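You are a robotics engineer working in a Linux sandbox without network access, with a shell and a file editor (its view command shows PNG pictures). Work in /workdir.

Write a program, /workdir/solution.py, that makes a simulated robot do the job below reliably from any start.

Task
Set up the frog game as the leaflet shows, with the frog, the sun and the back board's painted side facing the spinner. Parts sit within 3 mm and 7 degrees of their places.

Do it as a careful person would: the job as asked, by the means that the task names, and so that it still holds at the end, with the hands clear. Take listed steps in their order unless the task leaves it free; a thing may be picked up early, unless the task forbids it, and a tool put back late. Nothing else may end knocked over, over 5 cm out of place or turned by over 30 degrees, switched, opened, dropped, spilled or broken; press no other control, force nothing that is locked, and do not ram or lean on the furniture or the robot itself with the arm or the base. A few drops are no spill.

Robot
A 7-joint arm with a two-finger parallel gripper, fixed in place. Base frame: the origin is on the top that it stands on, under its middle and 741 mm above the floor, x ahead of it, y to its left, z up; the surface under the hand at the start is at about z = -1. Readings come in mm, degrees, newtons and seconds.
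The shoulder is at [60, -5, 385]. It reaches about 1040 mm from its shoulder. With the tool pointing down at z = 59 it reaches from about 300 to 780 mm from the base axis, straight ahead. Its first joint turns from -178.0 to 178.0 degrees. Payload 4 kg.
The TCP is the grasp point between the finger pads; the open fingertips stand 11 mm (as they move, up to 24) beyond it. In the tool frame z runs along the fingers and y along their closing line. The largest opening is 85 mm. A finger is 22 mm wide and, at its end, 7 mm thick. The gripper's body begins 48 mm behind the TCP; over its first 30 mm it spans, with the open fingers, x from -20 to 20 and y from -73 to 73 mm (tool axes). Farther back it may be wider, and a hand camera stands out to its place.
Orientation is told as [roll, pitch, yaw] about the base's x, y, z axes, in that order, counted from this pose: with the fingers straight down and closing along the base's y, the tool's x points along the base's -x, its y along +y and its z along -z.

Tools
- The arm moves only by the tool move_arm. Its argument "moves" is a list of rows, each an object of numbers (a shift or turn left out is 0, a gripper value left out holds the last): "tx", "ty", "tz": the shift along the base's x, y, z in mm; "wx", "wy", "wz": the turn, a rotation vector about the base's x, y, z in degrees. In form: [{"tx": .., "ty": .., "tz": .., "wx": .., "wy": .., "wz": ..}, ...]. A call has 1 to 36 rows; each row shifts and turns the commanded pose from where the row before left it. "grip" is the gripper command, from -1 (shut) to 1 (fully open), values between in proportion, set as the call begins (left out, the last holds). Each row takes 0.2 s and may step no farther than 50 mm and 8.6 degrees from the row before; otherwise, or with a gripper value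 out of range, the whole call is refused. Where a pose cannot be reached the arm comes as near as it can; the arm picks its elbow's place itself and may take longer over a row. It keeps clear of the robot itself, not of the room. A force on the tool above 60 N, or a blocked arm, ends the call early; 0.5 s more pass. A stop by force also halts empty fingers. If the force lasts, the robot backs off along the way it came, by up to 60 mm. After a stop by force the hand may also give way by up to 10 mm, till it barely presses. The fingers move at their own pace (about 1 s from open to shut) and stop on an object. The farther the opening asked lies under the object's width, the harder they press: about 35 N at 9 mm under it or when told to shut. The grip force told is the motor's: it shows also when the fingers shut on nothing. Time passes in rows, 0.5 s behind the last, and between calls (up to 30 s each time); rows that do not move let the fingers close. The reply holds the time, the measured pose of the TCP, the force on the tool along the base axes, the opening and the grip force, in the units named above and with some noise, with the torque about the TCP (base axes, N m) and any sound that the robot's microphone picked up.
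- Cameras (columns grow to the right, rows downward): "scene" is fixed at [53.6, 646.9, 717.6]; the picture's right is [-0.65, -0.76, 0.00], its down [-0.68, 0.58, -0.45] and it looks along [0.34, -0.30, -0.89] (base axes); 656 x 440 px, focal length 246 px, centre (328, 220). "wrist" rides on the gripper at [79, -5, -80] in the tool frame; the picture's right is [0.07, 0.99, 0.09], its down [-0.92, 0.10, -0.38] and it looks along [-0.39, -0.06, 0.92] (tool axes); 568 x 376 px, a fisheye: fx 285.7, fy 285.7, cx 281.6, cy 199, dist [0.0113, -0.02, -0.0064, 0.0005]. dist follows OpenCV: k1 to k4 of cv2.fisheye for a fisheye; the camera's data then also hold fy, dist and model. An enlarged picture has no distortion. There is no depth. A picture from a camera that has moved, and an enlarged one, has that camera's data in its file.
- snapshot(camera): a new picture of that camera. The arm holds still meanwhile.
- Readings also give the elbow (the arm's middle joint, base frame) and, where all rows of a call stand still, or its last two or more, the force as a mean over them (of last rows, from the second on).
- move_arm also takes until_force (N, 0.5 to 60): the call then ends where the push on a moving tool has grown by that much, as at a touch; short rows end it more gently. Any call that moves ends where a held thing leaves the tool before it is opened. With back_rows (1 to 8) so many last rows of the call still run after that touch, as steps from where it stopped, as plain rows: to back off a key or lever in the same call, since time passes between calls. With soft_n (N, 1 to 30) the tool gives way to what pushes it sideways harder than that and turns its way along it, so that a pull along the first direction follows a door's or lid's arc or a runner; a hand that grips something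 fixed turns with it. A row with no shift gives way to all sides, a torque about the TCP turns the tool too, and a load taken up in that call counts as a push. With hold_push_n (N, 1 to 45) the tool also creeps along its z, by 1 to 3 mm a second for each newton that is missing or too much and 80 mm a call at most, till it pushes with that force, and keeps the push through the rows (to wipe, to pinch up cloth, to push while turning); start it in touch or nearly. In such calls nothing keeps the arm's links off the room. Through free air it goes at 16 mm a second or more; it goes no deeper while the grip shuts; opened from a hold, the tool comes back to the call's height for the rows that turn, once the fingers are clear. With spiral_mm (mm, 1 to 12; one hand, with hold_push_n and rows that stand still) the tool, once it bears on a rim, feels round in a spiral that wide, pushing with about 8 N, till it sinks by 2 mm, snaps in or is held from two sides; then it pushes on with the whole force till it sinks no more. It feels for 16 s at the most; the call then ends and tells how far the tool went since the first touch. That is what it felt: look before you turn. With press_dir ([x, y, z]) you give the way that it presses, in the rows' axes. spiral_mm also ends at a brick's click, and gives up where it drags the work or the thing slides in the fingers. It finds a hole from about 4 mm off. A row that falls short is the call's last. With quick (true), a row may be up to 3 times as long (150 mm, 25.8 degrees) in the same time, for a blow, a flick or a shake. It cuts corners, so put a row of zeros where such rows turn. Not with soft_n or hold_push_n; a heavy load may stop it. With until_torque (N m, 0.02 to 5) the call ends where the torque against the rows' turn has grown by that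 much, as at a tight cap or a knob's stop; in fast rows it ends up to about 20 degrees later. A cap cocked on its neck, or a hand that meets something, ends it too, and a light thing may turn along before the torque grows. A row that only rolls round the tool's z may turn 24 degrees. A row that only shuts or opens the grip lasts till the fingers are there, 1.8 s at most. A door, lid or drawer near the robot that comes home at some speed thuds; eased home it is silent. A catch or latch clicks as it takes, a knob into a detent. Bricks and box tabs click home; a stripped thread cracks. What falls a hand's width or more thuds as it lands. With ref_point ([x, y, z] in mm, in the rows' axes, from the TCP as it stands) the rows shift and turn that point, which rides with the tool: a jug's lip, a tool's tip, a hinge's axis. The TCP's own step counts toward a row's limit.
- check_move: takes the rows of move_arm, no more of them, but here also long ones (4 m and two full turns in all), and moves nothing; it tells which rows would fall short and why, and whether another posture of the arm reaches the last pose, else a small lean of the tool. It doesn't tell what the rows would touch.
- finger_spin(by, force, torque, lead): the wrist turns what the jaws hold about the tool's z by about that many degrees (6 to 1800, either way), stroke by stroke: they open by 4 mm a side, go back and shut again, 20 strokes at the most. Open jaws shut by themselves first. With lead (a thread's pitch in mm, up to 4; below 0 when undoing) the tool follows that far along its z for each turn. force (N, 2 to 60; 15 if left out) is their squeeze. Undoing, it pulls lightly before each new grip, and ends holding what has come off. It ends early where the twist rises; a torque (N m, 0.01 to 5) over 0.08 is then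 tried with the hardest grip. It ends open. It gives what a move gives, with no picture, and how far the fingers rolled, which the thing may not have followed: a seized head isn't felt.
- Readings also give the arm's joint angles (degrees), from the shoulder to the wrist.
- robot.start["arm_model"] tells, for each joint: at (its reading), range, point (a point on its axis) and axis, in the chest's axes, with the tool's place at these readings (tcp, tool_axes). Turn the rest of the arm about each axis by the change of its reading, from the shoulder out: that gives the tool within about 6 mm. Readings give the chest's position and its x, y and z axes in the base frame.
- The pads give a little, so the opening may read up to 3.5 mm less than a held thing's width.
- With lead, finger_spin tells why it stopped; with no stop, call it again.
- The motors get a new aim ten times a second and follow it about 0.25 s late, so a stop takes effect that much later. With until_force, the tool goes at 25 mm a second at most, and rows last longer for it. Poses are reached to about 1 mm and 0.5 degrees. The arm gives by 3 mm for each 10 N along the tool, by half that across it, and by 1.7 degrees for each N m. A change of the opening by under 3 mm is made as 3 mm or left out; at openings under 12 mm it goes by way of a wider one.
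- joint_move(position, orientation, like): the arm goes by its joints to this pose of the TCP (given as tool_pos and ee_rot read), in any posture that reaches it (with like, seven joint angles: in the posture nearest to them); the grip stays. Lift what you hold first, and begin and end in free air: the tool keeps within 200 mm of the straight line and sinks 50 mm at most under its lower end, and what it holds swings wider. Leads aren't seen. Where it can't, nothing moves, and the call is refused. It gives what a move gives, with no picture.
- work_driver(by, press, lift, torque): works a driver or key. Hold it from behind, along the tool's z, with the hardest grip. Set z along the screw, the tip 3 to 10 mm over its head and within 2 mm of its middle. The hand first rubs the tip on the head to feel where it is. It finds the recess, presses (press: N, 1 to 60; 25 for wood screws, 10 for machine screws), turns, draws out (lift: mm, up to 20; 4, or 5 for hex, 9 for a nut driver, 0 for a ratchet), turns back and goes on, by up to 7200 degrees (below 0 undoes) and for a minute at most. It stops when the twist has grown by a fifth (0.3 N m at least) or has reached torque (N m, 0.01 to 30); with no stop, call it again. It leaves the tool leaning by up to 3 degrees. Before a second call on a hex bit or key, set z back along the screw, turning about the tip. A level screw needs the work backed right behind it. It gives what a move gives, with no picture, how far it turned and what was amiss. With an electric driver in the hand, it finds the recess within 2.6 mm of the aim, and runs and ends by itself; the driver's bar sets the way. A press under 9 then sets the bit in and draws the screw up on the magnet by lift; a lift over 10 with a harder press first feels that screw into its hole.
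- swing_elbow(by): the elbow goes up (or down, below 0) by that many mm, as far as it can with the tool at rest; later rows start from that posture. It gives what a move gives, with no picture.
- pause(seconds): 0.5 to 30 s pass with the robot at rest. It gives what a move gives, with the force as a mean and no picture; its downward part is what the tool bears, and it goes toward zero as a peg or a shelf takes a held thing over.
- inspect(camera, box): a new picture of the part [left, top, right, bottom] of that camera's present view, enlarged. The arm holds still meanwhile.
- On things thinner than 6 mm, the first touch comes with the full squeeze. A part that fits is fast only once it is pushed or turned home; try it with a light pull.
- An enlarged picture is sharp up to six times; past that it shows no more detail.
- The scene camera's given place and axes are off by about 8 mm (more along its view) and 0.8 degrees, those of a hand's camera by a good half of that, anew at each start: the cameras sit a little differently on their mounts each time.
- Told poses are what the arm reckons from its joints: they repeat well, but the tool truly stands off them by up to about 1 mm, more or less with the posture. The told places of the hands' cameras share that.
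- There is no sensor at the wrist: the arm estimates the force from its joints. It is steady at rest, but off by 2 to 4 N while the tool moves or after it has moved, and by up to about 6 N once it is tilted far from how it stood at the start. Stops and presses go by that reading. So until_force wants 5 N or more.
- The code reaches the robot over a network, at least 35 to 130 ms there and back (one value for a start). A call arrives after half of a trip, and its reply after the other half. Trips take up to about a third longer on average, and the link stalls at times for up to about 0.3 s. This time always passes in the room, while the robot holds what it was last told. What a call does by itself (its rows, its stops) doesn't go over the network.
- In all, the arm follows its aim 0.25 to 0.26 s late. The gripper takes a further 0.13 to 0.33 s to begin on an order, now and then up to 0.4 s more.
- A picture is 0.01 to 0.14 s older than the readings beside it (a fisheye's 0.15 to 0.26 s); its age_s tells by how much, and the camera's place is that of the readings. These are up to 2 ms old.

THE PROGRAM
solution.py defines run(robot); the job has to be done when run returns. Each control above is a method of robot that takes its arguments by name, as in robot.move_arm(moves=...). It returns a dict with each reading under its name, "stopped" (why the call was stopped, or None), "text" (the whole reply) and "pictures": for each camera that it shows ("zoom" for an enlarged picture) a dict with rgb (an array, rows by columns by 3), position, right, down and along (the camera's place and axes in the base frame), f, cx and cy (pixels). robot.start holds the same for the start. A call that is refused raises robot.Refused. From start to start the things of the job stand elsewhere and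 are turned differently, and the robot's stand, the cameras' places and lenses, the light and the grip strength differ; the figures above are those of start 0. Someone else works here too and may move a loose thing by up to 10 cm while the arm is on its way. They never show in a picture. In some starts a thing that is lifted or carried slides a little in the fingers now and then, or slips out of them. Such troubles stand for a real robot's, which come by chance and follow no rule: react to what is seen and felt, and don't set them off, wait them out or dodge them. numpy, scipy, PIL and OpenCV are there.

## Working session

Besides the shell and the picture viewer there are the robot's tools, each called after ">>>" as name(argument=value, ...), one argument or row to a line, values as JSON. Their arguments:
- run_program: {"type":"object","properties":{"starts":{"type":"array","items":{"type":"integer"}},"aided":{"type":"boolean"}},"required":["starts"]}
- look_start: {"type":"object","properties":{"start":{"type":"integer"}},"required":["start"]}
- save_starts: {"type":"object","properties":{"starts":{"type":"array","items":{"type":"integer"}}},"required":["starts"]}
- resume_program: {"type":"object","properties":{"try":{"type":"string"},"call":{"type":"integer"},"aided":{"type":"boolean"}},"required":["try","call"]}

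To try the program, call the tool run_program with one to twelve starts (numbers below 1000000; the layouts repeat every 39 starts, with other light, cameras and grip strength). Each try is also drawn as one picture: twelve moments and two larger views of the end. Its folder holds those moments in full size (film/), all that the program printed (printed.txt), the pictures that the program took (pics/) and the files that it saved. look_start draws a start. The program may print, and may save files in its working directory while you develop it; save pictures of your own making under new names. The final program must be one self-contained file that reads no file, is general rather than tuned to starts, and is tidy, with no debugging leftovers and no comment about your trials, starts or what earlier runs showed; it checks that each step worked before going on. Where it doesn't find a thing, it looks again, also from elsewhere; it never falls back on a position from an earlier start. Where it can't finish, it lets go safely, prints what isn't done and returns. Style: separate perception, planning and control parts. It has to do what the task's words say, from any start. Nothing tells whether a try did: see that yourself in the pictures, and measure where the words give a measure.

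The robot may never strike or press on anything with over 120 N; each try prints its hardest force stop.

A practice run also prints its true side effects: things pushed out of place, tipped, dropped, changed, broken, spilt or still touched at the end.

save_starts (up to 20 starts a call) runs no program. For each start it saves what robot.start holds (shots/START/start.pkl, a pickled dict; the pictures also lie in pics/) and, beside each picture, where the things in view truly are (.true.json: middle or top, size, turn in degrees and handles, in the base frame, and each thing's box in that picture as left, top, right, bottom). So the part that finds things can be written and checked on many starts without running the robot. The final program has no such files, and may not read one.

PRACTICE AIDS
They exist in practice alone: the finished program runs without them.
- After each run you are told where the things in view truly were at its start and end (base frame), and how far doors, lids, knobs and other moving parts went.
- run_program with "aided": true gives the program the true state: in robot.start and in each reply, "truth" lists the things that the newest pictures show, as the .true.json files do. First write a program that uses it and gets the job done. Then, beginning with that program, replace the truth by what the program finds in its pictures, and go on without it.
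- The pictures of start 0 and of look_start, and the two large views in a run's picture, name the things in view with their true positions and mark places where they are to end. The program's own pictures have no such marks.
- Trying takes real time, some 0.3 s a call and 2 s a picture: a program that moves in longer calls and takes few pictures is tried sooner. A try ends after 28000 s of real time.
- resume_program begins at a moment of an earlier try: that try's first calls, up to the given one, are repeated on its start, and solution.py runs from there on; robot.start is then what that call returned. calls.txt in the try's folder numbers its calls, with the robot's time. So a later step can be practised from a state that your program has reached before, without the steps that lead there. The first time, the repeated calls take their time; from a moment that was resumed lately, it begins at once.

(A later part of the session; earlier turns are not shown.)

>>> run_program(
  starts=[14,15,16,17,18,20,23,24],
  aided=true,
)

```text
start 14: the program ran to its end; ended at 1028 s after 749 calls; force stops 0; side effects: none; picture: runs/018_start14/film.png
truly, at the start (base frame, mm): frog game deck middle [479.0, 179.0, 26.0], turned -121.0 degrees; spinner post middle [703.0, 419.0, 27.0], turned -115.0 degrees; spinner post middle [381.0, 13.0, 27.0], turned 51.0 degrees; spinner middle [337.0, -29.0, 28.0], turned -50.0 degrees; bridge middle [586.0, 479.0, 28.0], turned 151.0 degrees; bridge middle [540.0, 399.0, 28.0], turned -29.0 degrees; brass frog middle [656.0, 346.0, 32.0], turned 151.0 degrees; painted back board middle [327.0, -85.0, 52.0], turned -29.0 degrees; sun face middle [416.0, -39.0, 47.0], turned -106.0 degrees; frog game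 leaflet middle [656.0, -23.0, 130.0], turned -120.0 degrees; spinner board middle [356.0, -32.0, 12.0], turned -119.0 degrees
truly, at the end (base frame, mm): frog game deck middle [479.0, 179.0, 26.0], turned -121.0 degrees; spinner post middle [409.0, 182.0, 66.0], turned 59.0 degrees; spinner post middle [444.0, 240.0, 66.0], turned 60.0 degrees; spinner middle [427.0, 211.0, 82.0], turned 59.0 degrees; bridge middle [389.0, 127.0, 68.0], turned 59.0 degrees; bridge middle [482.0, 284.0, 68.0], turned 59.0 degrees; brass frog middle [495.0, 170.0, 72.0], turned -121.0 degrees; painted back board middle [552.0, 137.0, 92.0], turned -121.0 degrees; sun face middle [552.0, 137.0, 163.0], turned -121.0 degrees; spinner board middle [356.0, -32.0, 12.0], turned -119.0 degrees; frog board middle [625.0, 404.0, 6.0], turned -119.0 degrees
frog: it slipped out of the fingers; trying again.
spinner: it slipped out of the fingers; trying again.
left bridge: it slipped out of the fingers; trying again.
sun: it slipped out of the fingers; trying again.
sun: it does not go into its seat; trying again.
The frog game is set up.

start 15: the program ran to its end; ended at 857 s after 606 calls; force stops 0; side effects: none; picture: runs/018_start15/film.png
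truly, at the start (base frame, mm): frog game deck middle [540.0, 147.0, 19.0], turned -125.0 degrees; spinner post middle [762.0, 358.0, 20.0], turned 49.0 degrees; spinner post middle [416.0, -32.0, 20.0], turned 136.0 degrees; spinner middle [377.0, -56.0, 21.0], turned 122.0 degrees; bridge middle [661.0, 439.0, 21.0], turned 139.0 degrees; bridge middle [602.0, 372.0, 21.0], turned -41.0 degrees; brass frog middle [703.0, 297.0, 25.0], turned 134.0 degrees; painted back board middle [341.0, -111.0, 44.0], turned -44.0 degrees; sun face middle [444.0, -98.0, 39.0], turned 47.0 degrees; frog board middle [684.0, 360.0, -1.0], turned -131.0 degrees; frog game leaflet middle [688.0, -82.0, 124.0], turned -127.0 degrees; spinner board middle [382.0, -68.0, 6.0], turned -134.0 degrees
truly, at the end (base frame, mm): frog game deck middle [540.0, 147.0, 19.0], turned -125.0 degrees; spinner post middle [473.0, 154.0, 58.0], turned 54.0 degrees; spinner post middle [511.0, 208.0, 58.0], turned -125.0 degrees; spinner middle [491.0, 180.0, 74.0], turned -125.0 degrees; bridge middle [449.0, 102.0, 60.0], turned -125.0 degrees; bridge middle [551.0, 248.0, 60.0], turned -125.0 degrees; brass frog middle [554.0, 137.0, 63.0], turned -125.0 degrees; painted back board middle [609.0, 100.0, 83.0], turned -125.0 degrees; sun face middle [609.0, 100.0, 153.0], turned -125.0 degrees; frog board middle [684.0, 359.0, -1.0], turned -131.0 degrees; spinner board middle [382.0, -68.0, 6.0], turned -134.0 degrees
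left post: it slipped out of the fingers; trying again.
back board: it slipped out of the fingers; trying again.
sun: it slipped out of the fingers; trying again.
The frog game is set up.

start 16: the program ran to its end; ended at 1635 s after 1165 calls; force stops 0; side effects: none; picture: runs/018_start16/film.png
truly, at the start (base frame, mm): frog game deck middle [505.0, -32.0, 21.0], turned -146.0 degrees; spinner post middle [796.0, 99.0, 22.0], turned 32.0 degrees; spinner post middle [318.0, -134.0, 22.0], turned -53.0 degrees; spinner middle [261.0, -60.0, 24.0], turned -120.0 degrees; bridge middle [718.0, 213.0, 24.0], turned 122.0 degrees; bridge middle [637.0, 162.0, 24.0], turned -58.0 degrees; brass frog middle [716.0, 55.0, 28.0], turned 122.0 degrees; painted back board middle [218.0, -195.0, 49.0], turned -59.0 degrees; sun face middle [344.0, -218.0, 43.0], turned 31.0 degrees; frog game leaflet middle [596.0, -276.0, 125.0], turned -149.0 degrees; spinner board middle [273.0, -162.0, 8.0], turned -149.0 degrees; frog board middle [717.0, 124.0, 1.0], turned -148.0 degrees
truly, at the end (base frame, mm): frog game deck middle [505.0, -31.0, 21.0], turned -146.0 degrees; spinner post middle [441.0, 2.0, 64.0], turned 34.0 degrees; spinner post middle [497.0, 41.0, 64.0], turned 34.0 degrees; spinner middle [470.0, 22.0, 80.0], turned -145.0 degrees; bridge middle [397.0, -41.0, 65.0], turned 34.0 degrees; bridge middle [554.0, 66.0, 65.0], turned -146.0 degrees; brass frog middle [516.0, -46.0, 69.0], turned -146.0 degrees; painted back board middle [555.0, -104.0, 90.0], turned -146.0 degrees; sun face middle [464.0, -100.0, 57.0], turned 122.0 degrees
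left post: it slipped out of the fingers; trying again.
back board: it slipped out of the fingers; trying again.
sun: it slipped out of the fingers; trying again.
sun: it does not go into its seat; trying again.
sun: it does not go into its seat; trying again.
sun: it does not go into its seat; trying again.
sun: it does not go into its seat; trying again.
sun: the fingers did not close on it; trying again.
sun: it cannot be brought there as it is held; trying again.
left post: there is no place to look from; trying again.
left post: there is no clear way for the hand; trying again.
left post: there is no clear way for the hand; trying again.
left post: there is no clear way for the hand; trying again.
left post: there is no clear way for the hand; trying again.
left post: there is no clear way for the hand; trying again.
Stopped: there is no clear way for the hand.
Not in place: left post, right post, spinner, left bridge, back board, sun.

start 17: the program ran to its end; ended at 1077 s after 733 calls; force stops 0; side effects: sapo back was dropped, not set down; picture: runs/018_start17/film.png
truly, at the start (base frame, mm): frog game deck middle [363.0, 400.0, 20.0], turned -93.0 degrees; spinner post middle [426.0, 703.0, 21.0], turned 85.0 degrees; spinner post middle [335.0, 186.0, 21.0], turned -19.0 degrees; spinner middle [246.0, 179.0, 22.0], turned -6.0 degrees; bridge middle [289.0, 709.0, 22.0], turned 175.0 degrees; bridge middle [281.0, 615.0, 22.0], turned -5.0 degrees; brass frog middle [413.0, 614.0, 26.0], turned 175.0 degrees; painted back board middle [309.0, 73.0, 48.0], turned -13.0 degrees; sun face middle [395.0, 161.0, 42.0], turned 75.0 degrees; frog game leaflet middle [602.0, 304.0, 124.0], turned -94.0 degrees; spinner board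 middle [323.0, 135.0, 6.0], turned -103.0 degrees; frog board middle [358.0, 656.0, -1.0], turned -95.0 degrees
truly, at the end (base frame, mm): frog game deck middle [363.0, 400.0, 20.0], turned -93.0 degrees; spinner post middle [298.0, 369.0, 62.0], turned 86.0 degrees; spinner post middle [302.0, 439.0, 62.0], turned 86.0 degrees; spinner middle [299.0, 403.0, 79.0], turned 86.0 degrees; bridge middle [305.0, 309.0, 64.0], turned -94.0 degrees; bridge middle [316.0, 497.0, 64.0], turned -94.0 degrees; brass frog middle [382.0, 399.0, 68.0], turned -94.0 degrees; painted back board middle [341.0, 83.0, 61.0], turned -19.0 degrees; sun face middle [395.0, 161.0, 42.0], turned 75.0 degrees; spinner board middle [323.0, 135.0, 6.0], turned -103.0 degrees; frog game leaflet middle [606.0, 300.0, 124.0], turned -93.0 degrees
truly, parts that move: bread bin lid turns from 0 (shut) to 78 (open) degrees: -0 at the start, -0 to -0 on the way, -0 at the end
frog: it slipped out of the fingers; trying again.
frog: the fingers did not close on it; trying again.
frog: the fingers did not close on it; trying again.
back board: it has moved; trying again.
back board: it has moved; trying again.
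back board: it has moved; trying again.
back board: it has moved; trying again.
back board: it has moved; trying again.
back board: it has moved; trying again.
back board: it slipped out of the fingers; trying again.
Stopped: it has moved.
Not in place: back board, sun.

start 18: the program ran to its end; ended at 1749 s after 1115 calls; force stops 0; side effects: none; picture: runs/018_start18/film.png
truly, at the start (base frame, mm): frog game deck middle [460.0, 44.0, 18.0], turned -137.0 degrees; spinner post middle [723.0, 227.0, 19.0], turned 45.0 degrees; spinner post middle [297.0, -109.0, 19.0], turned 18.0 degrees; spinner middle [227.0, -113.0, 21.0], turned -95.0 degrees; bridge middle [629.0, 316.0, 21.0], turned 135.0 degrees; bridge middle [565.0, 253.0, 21.0], turned -45.0 degrees; brass frog middle [659.0, 171.0, 24.0], turned 135.0 degrees; painted back board middle [203.0, -165.0, 44.0], turned -60.0 degrees; sun face middle [301.0, -205.0, 39.0], turned 46.0 degrees; frog game leaflet middle [648.0, -123.0, 124.0], turned -139.0 degrees; spinner board middle [254.0, -135.0, 5.0], turned -150.0 degrees
truly, at the end (base frame, mm): frog game deck middle [460.0, 44.0, 18.0], turned -137.0 degrees; spinner post middle [395.0, 65.0, 58.0], turned 43.0 degrees; spinner post middle [443.0, 110.0, 58.0], turned 43.0 degrees; spinner middle [418.0, 87.0, 74.0], turned 43.0 degrees; bridge middle [361.0, 19.0, 59.0], turned 43.0 degrees; bridge middle [490.0, 141.0, 59.0], turned -137.0 degrees; brass frog middle [472.0, 30.0, 63.0], turned -137.0 degrees; painted back board middle [517.0, -17.0, 83.0], turned -137.0 degrees
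truly, parts that move: bread bin lid turns from 0 (shut) to 78 (open) degrees: -0 at the start, -0 to -0 on the way, -0 at the end
frog: it slipped out of the fingers; trying again.
frog: the fingers did not close on it; trying again.
back board: it slipped out of the fingers; trying again.
back board: it does not go into its seat; trying again.
back board: the deck is no longer to be seen; trying again.
back board: it does not go into its seat; trying again.
Stopped: the sun is nowhere to be seen.
Not in place: sun.

start 20: the program ran to its end; ended at 1457 s after 956 calls; force stops 0; side effects: none; picture: runs/018_start20/film.png
truly, at the start (base frame, mm): frog game deck middle [499.0, -21.0, 18.0], turned -144.0 degrees; spinner post middle [812.0, 128.0, 19.0], turned 38.0 degrees; spinner post middle [326.0, -135.0, 19.0], turned -50.0 degrees; spinner middle [279.0, -97.0, 20.0], turned 79.0 degrees; bridge middle [729.0, 227.0, 20.0], turned 128.0 degrees; bridge middle [658.0, 172.0, 20.0], turned -52.0 degrees; brass frog middle [742.0, 80.0, 24.0], turned 128.0 degrees; painted back board middle [241.0, -204.0, 44.0], turned -51.0 degrees; sun face middle [351.0, -198.0, 38.0], turned 32.0 degrees; frog game leaflet middle [621.0, -239.0, 123.0], turned -147.0 degrees; spinner board middle [288.0, -167.0, 5.0], turned -141.0 degrees; frog board middle [736.0, 145.0, -2.0], turned -142.0 degrees
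truly, at the end (base frame, mm): frog game deck middle [499.0, -21.0, 18.0], turned -144.0 degrees; spinner post middle [437.0, 8.0, 58.0], turned 36.0 degrees; spinner post middle [491.0, 46.0, 58.0], turned 36.0 degrees; spinner middle [464.0, 27.0, 73.0], turned 36.0 degrees; bridge middle [397.0, -33.0, 59.0], turned 36.0 degrees; bridge middle [541.0, 71.0, 59.0], turned -144.0 degrees; brass frog middle [509.0, -35.0, 63.0], turned -144.0 degrees; painted back board middle [547.0, -88.0, 83.0], turned -144.0 degrees; sun face middle [548.0, -88.0, 152.0], turned -145.0 degrees; frog board middle [736.0, 145.0, -2.0], turned -142.0 degrees; spinner board middle [288.0, -167.0, 5.0], turned -141.0 degrees
truly, parts that move: pizza box inner wall turns from 90 (shut) to 0 (open) degrees: 0 at the start, 0 to 0 on the way, 0 at the end; pizza box front wall turns from 90 (shut) to 0 (open) degrees: -0 at the start, -0 to -0 on the way, -0 at the end; pizza box lid turns from 90 (shut) to 0 (open) degrees: 0 at the start, 0 to 0 on the way, 0 at the end; pizza box right lid wing turns from 90 (shut) to 0 (open) degrees: 0 at the start, 0 to 0 on the way, 0 at the end; pizza box right side turns from 90 (shut) to 0 (open) degrees: 0 at the start, 0 to 0 on the way, 0 at the end; pizza box right back ear turns from 90 (shut) to 0 (open) degrees: 0 at the start, 0 to 0 on the way, 0 at the end; pizza box right front ear turns from 90 (shut) to 0 (open) degrees: 0 at the start, 0 to 0 on the way, 0 at the end; pizza box back wall turns from 90 (shut) to 0 (open) degrees: -0 at the start, -0 to -0 on the way, -0 at the end
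left post: it slipped out of the fingers; trying again.
back board: it slipped out of the fingers; trying again.
back board: it does not go into its seat; trying again.
back board: it does not go into its seat; trying again.
sun: the fingers did not close on it; trying again.
sun: it slipped out of the fingers; trying again.
sun: it does not go into its seat; trying again.
The frog game is set up.

start 23: the program ran to its end; ended at 1589 s after 1001 calls; force stops 0; side effects: none; picture: runs/018_start23/film.png
truly, at the start (base frame, mm): frog game deck middle [492.0, 156.0, 24.0], turned -120.0 degrees; spinner post middle [692.0, 374.0, 25.0], turned -118.0 degrees; spinner post middle [347.0, -45.0, 25.0], turned 139.0 degrees; spinner middle [288.0, -33.0, 27.0], turned 79.0 degrees; bridge middle [585.0, 437.0, 26.0], turned 147.0 degrees; bridge middle [539.0, 365.0, 26.0], turned -33.0 degrees; brass frog middle [644.0, 309.0, 30.0], turned 147.0 degrees; painted back board middle [287.0, -130.0, 49.0], turned -35.0 degrees; sun face middle [411.0, -111.0, 44.0], turned 68.0 degrees
truly, at the end (base frame, mm): frog game deck middle [492.0, 156.0, 24.0], turned -120.0 degrees; spinner post middle [427.0, 158.0, 62.0], turned -120.0 degrees; spinner post middle [458.0, 212.0, 62.0], turned 60.0 degrees; spinner middle [443.0, 184.0, 77.0], turned 60.0 degrees; bridge middle [409.0, 106.0, 64.0], turned 59.0 degrees; bridge middle [493.0, 254.0, 64.0], turned -120.0 degrees; brass frog middle [507.0, 147.0, 67.0], turned -120.0 degrees; painted back board middle [560.0, 117.0, 86.0], turned -120.0 degrees; sun face middle [538.0, -44.0, 4.0], turned 139.0 degrees
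left post: it slipped out of the fingers; trying again.
back board: it slipped out of the fingers; trying again.
back board: it does not go into its seat; trying again.
sun: it slipped out of the fingers; trying again.
Stopped: the sun is nowhere to be seen.
Not in place: sun.

start 24: the program ran to its end; ended at 673 s after 283 calls; force stops 0; side effects: none; picture: runs/018_start24/film.png
truly, at the start (base frame, mm): frog game deck middle [554.0, 110.0, 21.0], turned -127.0 degrees; spinner post middle [794.0, 316.0, 22.0], turned 45.0 degrees; spinner post middle [408.0, -41.0, 22.0], turned 141.0 degrees; spinner middle [313.0, -15.0, 24.0], turned -91.0 degrees; bridge middle [701.0, 404.0, 24.0], turned 135.0 degrees; bridge middle [638.0, 342.0, 24.0], turned -45.0 degrees; brass frog middle [731.0, 261.0, 27.0], turned 135.0 degrees; painted back board middle [329.0, -114.0, 47.0], turned -47.0 degrees; sun face middle [431.0, -88.0, 42.0], turned 43.0 degrees; frog board middle [718.0, 324.0, 2.0], turned -135.0 degrees
truly, at the end (base frame, mm): frog game deck middle [554.0, 110.0, 21.0], turned -127.0 degrees; spinner post middle [794.0, 316.0, 22.0], turned 45.0 degrees; spinner post middle [408.0, -41.0, 22.0], turned 141.0 degrees; spinner middle [313.0, -15.0, 24.0], turned -91.0 degrees; bridge middle [701.0, 404.0, 24.0], turned 135.0 degrees; bridge middle [638.0, 342.0, 24.0], turned -45.0 degrees; brass frog middle [731.0, 261.0, 27.0], turned 135.0 degrees; painted back board middle [329.0, -114.0, 47.0], turned -47.0 degrees; sun face middle [431.0, -88.0, 42.0], turned 43.0 degrees
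Stopped: the frog is nowhere to be seen.
Not in place: frog, left post, right post, spinner, left bridge, right bridge, back board, sun.
```

```bash
cd /workdir && wc -l src/* && cat build.sh && cat dev/sum.sh
```

```text
  116 src/00_head.py
  280 src/10_models.py
  106 src/15_kinds.py
  259 src/20_camera.py
  362 src/30_parts.py
  148 src/40_motion.py
  182 src/45_grasp.py
   90 src/50_scene.py
  145 src/60_arm.py
  186 src/65_scout.py
  256 src/70_job.py
 2130 total
#!/bin/sh
# ./build.sh -> logging build; ./build.sh clean -> final build
cd /workdir; if [ "$1" = clean ]; then cat src/*.py > solution.py; else cat src/*.py dev/hooks.py $1 > solution.py; fi; python3 -c "import solution" && wc -l solution.py; rm -rf log.txt __pycache__
#!/bin/sh
# short digest of the logs of a run batch: ./dev/sum.sh 015
cd /workdir; for d in runs/$1*; do echo "== $d $(grep '= calibrate' $d/log.txt | tail -1 | sed 's/.*s=\([0-9.]* sup=[0-9.]*\).*, \(......\).*/s=\1 true \2/') $(tail -1 $d/log.txt | cut -c1-22)"
python3 - $d <<'PY'
import sys,re
L=open(sys.argv[1]+'/log.txt').read().split('\n'); out=[]; seat=''; miss=[]; n=0
for l in L:
    m=re.match(r'  #(\d+)',l)
    if m: n=m[1]
    f=lambda s:[float(x) for x in re.search(r'\[(.*?)\]',s)[1].split()]
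    if l.startswith('> fill'): seat=l[7:].split(' #')[0]
    if l.startswith('= fill'): miss.append(f(l)[0])
    if l.startswith('! ') and not l.startswith('! fill'): out.append(f'{seat}: {l[2:90]}')
    if l.startswith('! fill') and (not out or l[-15:] not in out[-1]): out.append(f'{seat}: {l[2:90]}')
    if l.startswith('= lower') and abs(f(l)[2])>2.5: out.append(f'{seat} #{n}: {l[2:]}')
    if l.startswith('= press_home False'): out.append(f'{seat} #{n}: {l[2:]}')
    if l.startswith('= hold_seen'):
        v=f(l); s=float(re.search(r'sup=([\d.]+)',l)[1])
        if max(map(abs,v))>2.2 or s<.7: out.append(f'{seat} #{n}: held {v} {s} '+l.split('|')[-1][:24])
    if l.startswith('= relocate') and float(re.search(r'q=([\d.]+)',l)[1])<.76: out.append(f'{seat} #{n}: {l[16:130]}')
    if 'REFUSED' in l or 'Traceback' in l: out.append(l[:90])
print('   miss',miss)
for o in out[:14]: print('   ',re.sub(' +',' ',o))
PY
done
```

```bash
cd /workdir && cat src/70_job.py
```

```text
# ======================================================================================
# Control: handling the parts
# ======================================================================================

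class Fitter:
    """Picks parts up and puts them in their seats."""

    def __init__(self, arm, scene, scout):
        self.arm, self.scene, self.scout = arm, scene, scout
        self.failed_grasps = []

    def carry_way(self, start, part, grasp, goal):
        """The way from a tool pose to above a goal of the held part, clear of all loose things."""
        scene = self.scene
        floor = cruising_height((start @ grasp.hold)[:3, 3], goal[:3, 3], scene.loose_things(part))
        ends = [raised(tool, max(0.0, floor - apply(tool @ grasp.hold, part.shape.corners)[:, 2].min()))
                for tool in (start, grasp.tool(goal))]
        ends = [from_polar(to_polar(tool)) for tool in ends]
        load = [(hand_shape(round(grasp.width)), np.eye(4)), (part.shape, grasp.hold)]
        return ends[:1] + route(*ends, load, scene.things(part))

    def choose(self, part, plans):
        """The first plan that the arm itself finds it can follow."""
        arm = self.arm
        for plan in itertools.islice(plans, 25):
            tool = plan.grasp.tool(part.pose, plan.skew)
            way = route(arm.tool, tool @ shift(z=-STANDOFF), [(hand_shape(plan.opening), np.eye(4))],
                        self.scene.things())
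            if arm.can_follow(way, [tool], self.carry_way(tool, part, plan.grasp, plan.goal),
                              [plan.grasp.tool(plan.goal)]):
                return plan
        return None

    def pick(self, part, plan):
        """Takes a part and lifts it out of its socket."""
        arm, scene, grasp = self.arm, self.scene, plan.grasp
        tool = grasp.tool(part.pose, plan.skew)
        standoff = tool @ shift(z=-STANDOFF)
        arm.open(plan.opening)
        arm.follow(route(arm.tool, standoff, arm.load(), scene.things()))
        pose, fit = fit_part(part, [arm.picture(part.surroundings)], part.pose, scene.blockers(part), 1.0)
        if fit.coverage > 0.2 and (fit.support < 0.4 or difference(pose, part.pose)[0] > 5):
            raise StepFailed("it has moved")
        self.failed_grasps.append(grasp)
        if arm.feel(tool, 10):
            if difference(arm.tool, tool)[0] > 3.5:
                arm.follow([standoff])
                raise StepFailed("the hand met something on its way in")
            arm.follow([arm.tool @ shift(z=fingertip(plan.opening) - fingertip(grasp.width) - 1)])
        else:
            arm.trim(tool)
        before = arm.tool
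        arm.shut()
        if not -4.5 < arm.gap - grasp.width < 6:
            arm.open(plan.opening)
            arm.follow([standoff])
            raise StepFailed("the fingers did not close on it")
        arm.held, arm.grasp = part, squared(grasp, inverse(before) @ part.pose, scene.scale)
        part.lose()
        if arm.feel(raised(arm.tool, 20), 30):
            raise StepFailed("it does not come free")

    def check_hold(self):
        """Looks how the part sits in the fingers, since it may have slid."""
        arm = self.arm
        view = arm.picture(arm.carried()[0].corners + box(both(12), both(12), (-22, 9))[:, None])
        arm.grasp.hold = hold_seen(arm.held, view, arm.grasp)

    def carry(self, goals):
        """Carries the held part to above the first of the goals that the hand can bring it to."""
        arm = self.arm
        for goal in goals:
            tool = arm.grasp.tool(goal)
            if clearance(arm.hand()[0], tool, self.scene.things()) > -1.5:
                way = self.carry_way(arm.tool, arm.held, arm.grasp, goal)
                if arm.can_follow(way, [tool]):
                    arm.follow(way, 30)
                    return goal
        raise StepFailed("it cannot be brought there as it is held")

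    def lower(self, goal, force):
        """Lowers the held part towards a pose till it meets a force."""
        arm = self.arm
        home = arm.grasp.tool(goal)
        above = raised(home, PEG * self.scene.scale + 5)
        arm.follow([raised(home, max(arm.tool[2, 3], above[2, 3]) - home[2, 3])], 20)
        if not arm.feel(above, 10):
            arm.trim(above)
            arm.feel(raised(home, -6), force, 3)

    def press_home(self, goal):
        """Sets the held part into its seat from above it; tells whether it went in."""
        arm = self.arm
        home = arm.grasp.tool(goal)
        halfway = home[2, 3] + 0.45 * PEG * self.scene.scale
        self.lower(goal, arm.held.kind.push)
        if arm.tool[2, 3] > halfway:
            arm.search_hole(arm.held.kind.push)
        if arm.tool[2, 3] > halfway:
            arm.follow([raised(arm.tool, 15)], 8)
            return False
        if arm.held.kind is SPINNER:
            arm.trim(raised(home, arm.tool[2, 3] - home[2, 3] + 1))
        return True

    def insert(self, seat, goal):
        """Carries the held part to its seat, at best in the planned pose, and presses it home."""
        arm, scene = self.arm, self.scene
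        for _ in range(4):
            place = inverse(scene.deck.pose) @ self.carry([goal] + scene.seat_poses(seat))
            self.scout.find_deck()
            self.check_hold()
            goal = scene.deck.pose @ place
            if np.hypot(*(arm.grasp.tool(goal) - arm.tool)[:2, 3]) < 25 and self.press_home(goal):
                return
        raise StepFailed("it does not go into its seat")

    def release(self):
        """Lets go of the part and draws back; gives a view of it."""
        arm, part = self.arm, self.arm.held
        pose = arm.tool @ arm.grasp.hold
        cost, opening = access(part, pose, arm.grasp, self.scene.things())
        arm.open(opening if cost < np.inf else arm.gap + 7)
        part.pose = pose
        arm.follow([arm.tool @ shift(z=-STANDOFF)], 15)
        return arm.picture(part.surroundings)

    def set_aside(self):
        """Sets the held part down as it is held, on a free spot if one is in reach, and lets go."""
        arm, scene = self.arm, self.scene
        held = arm.carried()[0]
        rest = shift(*-held.middle[:2], -held.corners[:, 2].min()) @ held.pose
        with contextlib.suppress(StepFailed):
            self.carry(sorted(free_poses(arm.held, rest, scene.free_areas()[0], scene.things()),
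                              key=lambda pose: difference(pose, held.pose)[1]))
        if arm.held:
            arm.feel(raised(arm.tool, scene.ground[2, 3] - arm.tool[2, 3]), 8)
            self.release()

    def drag(self, part):
        """Draws a part that the fingers cannot get around into the open; gives a view of it."""
        arm, scene = self.arm, self.scene
        support = scene.support_of(part.middle)
        lengths = (40, 70, 110, 160) if support is scene.table else (25, 40)
        arm.shut()
        for tool, step in itertools.islice(drags(part, support, lengths, scene.things(part)), 10):
            way = route(arm.tool, tool @ shift(z=-STANDOFF), arm.load(), scene.things())
            if arm.can_follow(way, [tool], [step @ tool]):
                arm.follow(way)
                arm.feel(tool @ shift(z=8), 6, 3)
                arm.wipe(step @ arm.tool)
                part.pose = step @ part.pose
                arm.follow([arm.tool @ shift(z=-STANDOFF)], 15)
                return arm.picture(part.surroundings)
        raise StepFailed("the hand cannot take it as it lies")

    def advance(self, part, seat):
        """Brings a part to its seat, or first to where it can be taken better; gives a view of it."""
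        scene = self.scene
        goals, things = scene.seat_poses(seat), scene.things(part)
        plan = self.choose(part, transfers(part, [part.pose], goals, things, self.failed_grasps))
        if plan:
            self.pick(part, plan)
            self.insert(seat, plan.goal)
            return self.release()
        plan = self.choose(part, detours(part, goals, scene.free_areas(), things, self.failed_grasps))
        if plan:
            self.pick(part, plan)
            self.carry([plan.goal])
            self.check_hold()
            self.lower(plan.goal, 7)
            return self.release()
        return self.drag(part)


# ======================================================================================
# The job
# ======================================================================================

class Job:
    """Fills the seats in the leaflet's order, each checked by sight before the next."""

    def __init__(self, robot):
        self.arm, self.scene = Arm(robot), Scene()
        self.scout = Scout(self.arm, self.scene)
        self.fitter = Fitter(self.arm, self.scene, self.scout)

    def empty_seats(self):
        return [seat for seat in SEATS if seat not in self.scene.filled]

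    def part_for(self, seat):
        """A free part of the seat's kind: one that has been dropped, else the nearest."""
        def rank(part):
            if part.pose is None:
                return np.inf if part.last_seen is None else 0
            return self.scene.miss(part.pose, seat)[0]

        seated = self.scene.filled.values()
        return min((part for part in self.scene.parts if part.kind is seat.kind and part not in seated), key=rank)

    def fill(self, seat):
        part, views = self.part_for(seat), []
        for _ in range(7):
            self.scout.find(part, views)
            if not self.scene.sits(part.pose, seat) and self.scene.miss(part.pose, seat)[0] < 20:
                self.scout.find_deck()
            if self.scene.sits(part.pose, seat):
                self.scene.filled[seat] = part
                self.fitter.failed_grasps.clear()
                return
            views = [self.fitter.advance(part, seat)]
        raise StepFailed("it does not come to sit in its place")

    def recover(self):
        """Frees the hand and the joints after a trouble, and looks whether it has undone anything."""
        if self.arm.held:
            self.fitter.set_aside()
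        self.arm.relax(heading(self.scene.deck.middle - SHOULDER))
        self.scout.review()

    def work(self):
        self.scout.explore()
        troubles, shaken = collections.Counter(), False
        while shaken or self.empty_seats():
            try:
                if shaken:
                    self.recover()
                    shaken = False
                for seat in self.empty_seats():
                    self.fill(seat)
                self.scout.review()
            except StepFailed as trouble:
                seat = (self.empty_seats() or SEATS[-1:])[0]
                troubles[seat] += 1
                if isinstance(trouble, PartLost) or troubles[seat] > 7:
                    raise
                print(f"{seat.name}: {trouble}; trying again.")
                shaken = True

    def withdraw(self):
        """Lets go of anything held and takes the hand clear."""
        if self.arm.held:
            with contextlib.suppress(StepFailed):
                self.fitter.set_aside()
        self.arm.rise(300)


def run(robot):
    job = Job(robot)
    for stage in (job.work, job.withdraw):
        try:
            stage()
        except (StepFailed, robot.Refused) as trouble:
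            print(f"Stopped: {trouble}.")
    missing = ", ".join(seat.name for seat in job.empty_seats())
    print(f"Not in place: {missing}." if missing else "The frog game is set up.")
```

```bash
cd /workdir && cat src/65_scout.py
```

```text
# ======================================================================================
# Control: looking around
# ======================================================================================

# Views of the deck that tell the camera's mounting: spin, bearing and slant of sight, distance.
CALIBRATION_VIEWS = [(-130, 0, 0, 400), (-65, 90, 25, 250), (0, 0, 20, 420),
                     (0, 180, 28, 260), (65, -90, 25, 380), (130, 0, 0, 240)]


def ball(centre, radius):
    return ellipsoid(centre, (radius,) * 3)


class Scout:
    """Takes the hand camera to where it sees things, and keeps the scene up to date."""

    def __init__(self, arm, scene):
        self.arm, self.scene = arm, scene

    def look_from(self, tools, points):
        """A picture of the points from the first of the tool poses that the arm can get to."""
        arm, things = self.arm, self.scene.things()
        for tool in tools:
            way = route(arm.tool, tool, arm.load(), things)
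            if arm.can_follow(way):
                arm.follow(way)
                if abs(arm.joints[2]) > 25 and not arm.held and clearance(*arm.hand(), things, 70) >= 70:
                    arm.unwind(tool)
                return arm.picture(points)
        raise StepFailed("the arm cannot get to a place to look from")

    def look_at(self, target, radius, distance, sight, **options):
        tools = (viewpoint(self.arm.tool, self.arm.camera.mount, target, radius, distance * farther,
                           unit(sight - steeper * UP), self.scene.things(), **options)
                 for farther, steeper in ((1.0, 0), (1.0, 1), (1.25, 4)))
        return self.look_from(tools, ball(target, radius))

    def explore(self):
        """Finds the deck, the camera's mounting, the leaflet, the trays and the parts."""
        arm, scene = self.arm, self.scene
        arm.open(OPEN)
        for bearing in (25, -10, 60, 25, -60, 110):
            arm.relax(bearing)
            with contextlib.suppress(StepFailed):
                self.measure_deck(arm.picture(ball(arm.tool[:3, 3] * [0.9, 0.9, 0], 400)))
                self.find_leaflet()
                sweeps = {side: self.sweep(tray.middle) for side, tray in scene.trays.items()}
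                arm.camera.strangeness = strangeness_table(sweeps[1] + sweeps[-1])
                for side, views in sweeps.items():
                    self.find_tray(scene.trays[side], views)
                return
        raise StepFailed("the game is nowhere to be seen")

    def measure_deck(self, overview):
        """Looks at the deck that an overview shows from all round, and so calibrates the camera."""
        scene = self.scene
        sighting = sight_deck(overview, self.arm.tool[:3, 3] * [1, 1, 0] + UP * 50, 600)
        if sighting is None:
            raise StepFailed("the deck is not in sight")
        scene.unseen.pose = sighting.pose
        middle = sighting.pose[:3, 3]
        sightings = []
        for spin, side, slant, distance in CALIBRATION_VIEWS:
            sight = slanted(heading(middle - SHOULDER) + side, slant)
            view = self.look_at(middle, 150, distance, sight, spin=spin, slack=False)
            sightings.append(sight_deck(view, middle, 320))
        sightings = [sighting for sighting in sightings if sighting]
        if len(sightings) < len(CALIBRATION_VIEWS) - 1:
            raise StepFailed("the deck shows in too few views")
        error, pose, scale, fit = calibrate(sightings)
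        if fit.support < 0.78:
            raise StepFailed("the views of the deck do not agree")
        self.arm.camera.error = self.arm.camera.error @ error
        scene.furnish(pose, scale)

    def find_leaflet(self):
        scene = self.scene
        views = [self.look_at(apply(scene.ground, [25, 200, 120]), 330, 480,
                              slanted(heading(scene.ground[:3, 1]) + side, 35), spin=0) for side in (20, -20)]
        scene.leaflet.pose = spot_outline(views, LEAFLET_FACE, scene.ground @ shift(25, 150), [scene.deck])
        scene.unseen.pose = None

    def find_deck(self):
        """Brings the deck's pose up to date, from where the hand is if that will do."""
        arm, scene = self.arm, self.scene
        for side in (None, 0, 120, 240):
            guess = scene.deck.pose
            if side is None:
                view = arm.picture(apply(guess, RIMS * scene.scale * 1.08))
            else:
                view = self.look_at(guess[:3, 3], 270, 380, slanted(side, side / 16))
                guess = spot_deck(view, guess[:3, 3], 360, [scene.scale])[0]
            blockers = scene.blockers(scene.deck) + arm.carried()
            pose, fit = fit_deck([view], guess, scene.scale, blockers)
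            if fit.support > 0.75 and fit.coverage > 0.25:
                scene.move_deck(pose)
                return
        raise StepFailed("the deck is no longer to be seen")

    def find_tray(self, tray, views, wanted=None):
        """Brings a tray's pose, and the parts on it, up to date."""
        scene = self.scene
        self.take_stock(views, tray.middle, wanted)
        tray.pose = spot_outline(views, TRAY_TOP * scene.scale, tray.pose, scene.blockers())

    def sweep(self, middle):
        """Three views of the area around a point."""
        outward = heading(middle - SHOULDER)
        return [self.look_at(middle, 185, 350, slanted(outward + side, slant), spin=0)
                for side, slant in ((70, 26), (0, 0), (-70, 26))]

    def take_stock(self, views, middle, wanted=None):
        """Forgets the parts that have left an area, and finds the unknown ones in it.

        Only the wanted part is sought lying as well as standing.
        """
        scene = self.scene
        for part in scene.parts:
            if part.pose is not None and part not in scene.filled.values():
                fit = fit_part(part, views, part.pose, scene.blockers(part), 1.0, (2, 1))[1]
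                if fit.coverage > 1.2 and fit.support < 0.45:
                    part.lose()
        floor = np.r_[middle[:2], scene.ground[2, 3]]
        for part, upright in [(part, True) for part in scene.parts] + [(wanted, False)]:
            if part is None or part.pose is not None:
                continue
            blockers = scene.blockers()
            for spot in paint_spots(views, part, floor - [230, 230, -6], floor + [230, 230, 160], blockers):
                quality, pose = locate(part, views, spot, blockers, upright)
                if quality > LIKELY and not scene.occupied(Thing(part.shape, pose)):
                    part.pose = pose
                    break

    def study(self, part, views=()):
        """Looks at a part from several sides to tell its exact pose; loses it if it is gone."""
        arm, scene, views = self.arm, self.scene, list(views)
        blockers = scene.blockers(part)
        while len(views) < 5:
            tools = fresh_viewpoint(arm.tool, arm.camera.mount, part, views, scene.things())
            views.append(self.look_from(tools, part.surroundings))
            if len(views) < 2:
                continue
            quality, pose = relocate(part, views, blockers)
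            if quality < 0.3 or (quality < 0.5 and len(views) > 2):
                break
            votes = front_votes(part, views, pose, blockers) if part.kind.marks else 1.0
            strayed = np.linalg.norm(apply(pose, part.shape.middle) - part.middle) > 15
            part.pose = pose if votes > 0 else pose @ turn(z=180)
            if quality > (SURE if len(views) < 4 else LIKELY) and abs(votes) > 0.35 and not strayed:
                return
        part.lose()

    def find(self, part, views=()):
        """Makes sure of a part's pose; looks near its last place, then all round, if it is gone."""
        scene = self.scene
        if part.pose is not None:
            self.study(part, views)
        if part.pose is not None:
            return
        self.find_deck()
        start = scene.deck.middle if part.last_seen is None else part.last_seen
        tray = scene.support_of(start)
        for area in [tray] * (tray in scene.trays.values()) + scene.areas_around(start):
            if area is tray:
                self.find_tray(tray, self.sweep(tray.middle), part)
            else:
                self.take_stock(self.sweep(area), area, part)
            if part.pose is not None:
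                self.study(part)
            if part.pose is not None:
                return
        raise PartLost(f"the {part.kind.name} is nowhere to be seen")

    def review(self):
        """Checks that the parts which were seated still sit, and frees the seats of any others."""
        scene = self.scene
        self.find_deck()
        views = self.sweep(apply(scene.deck.pose, [0, 10, 25])) if scene.filled else []
        for seat, part in list(scene.filled.items()):
            pose, fit = settle_part(part, views, part.pose, scene.blockers(part))
            if quality_of(fit) < SURE or not scene.sits(pose, seat):
                self.study(part)
                if not scene.sits(part.pose, seat):
                    del scene.filled[seat]
```

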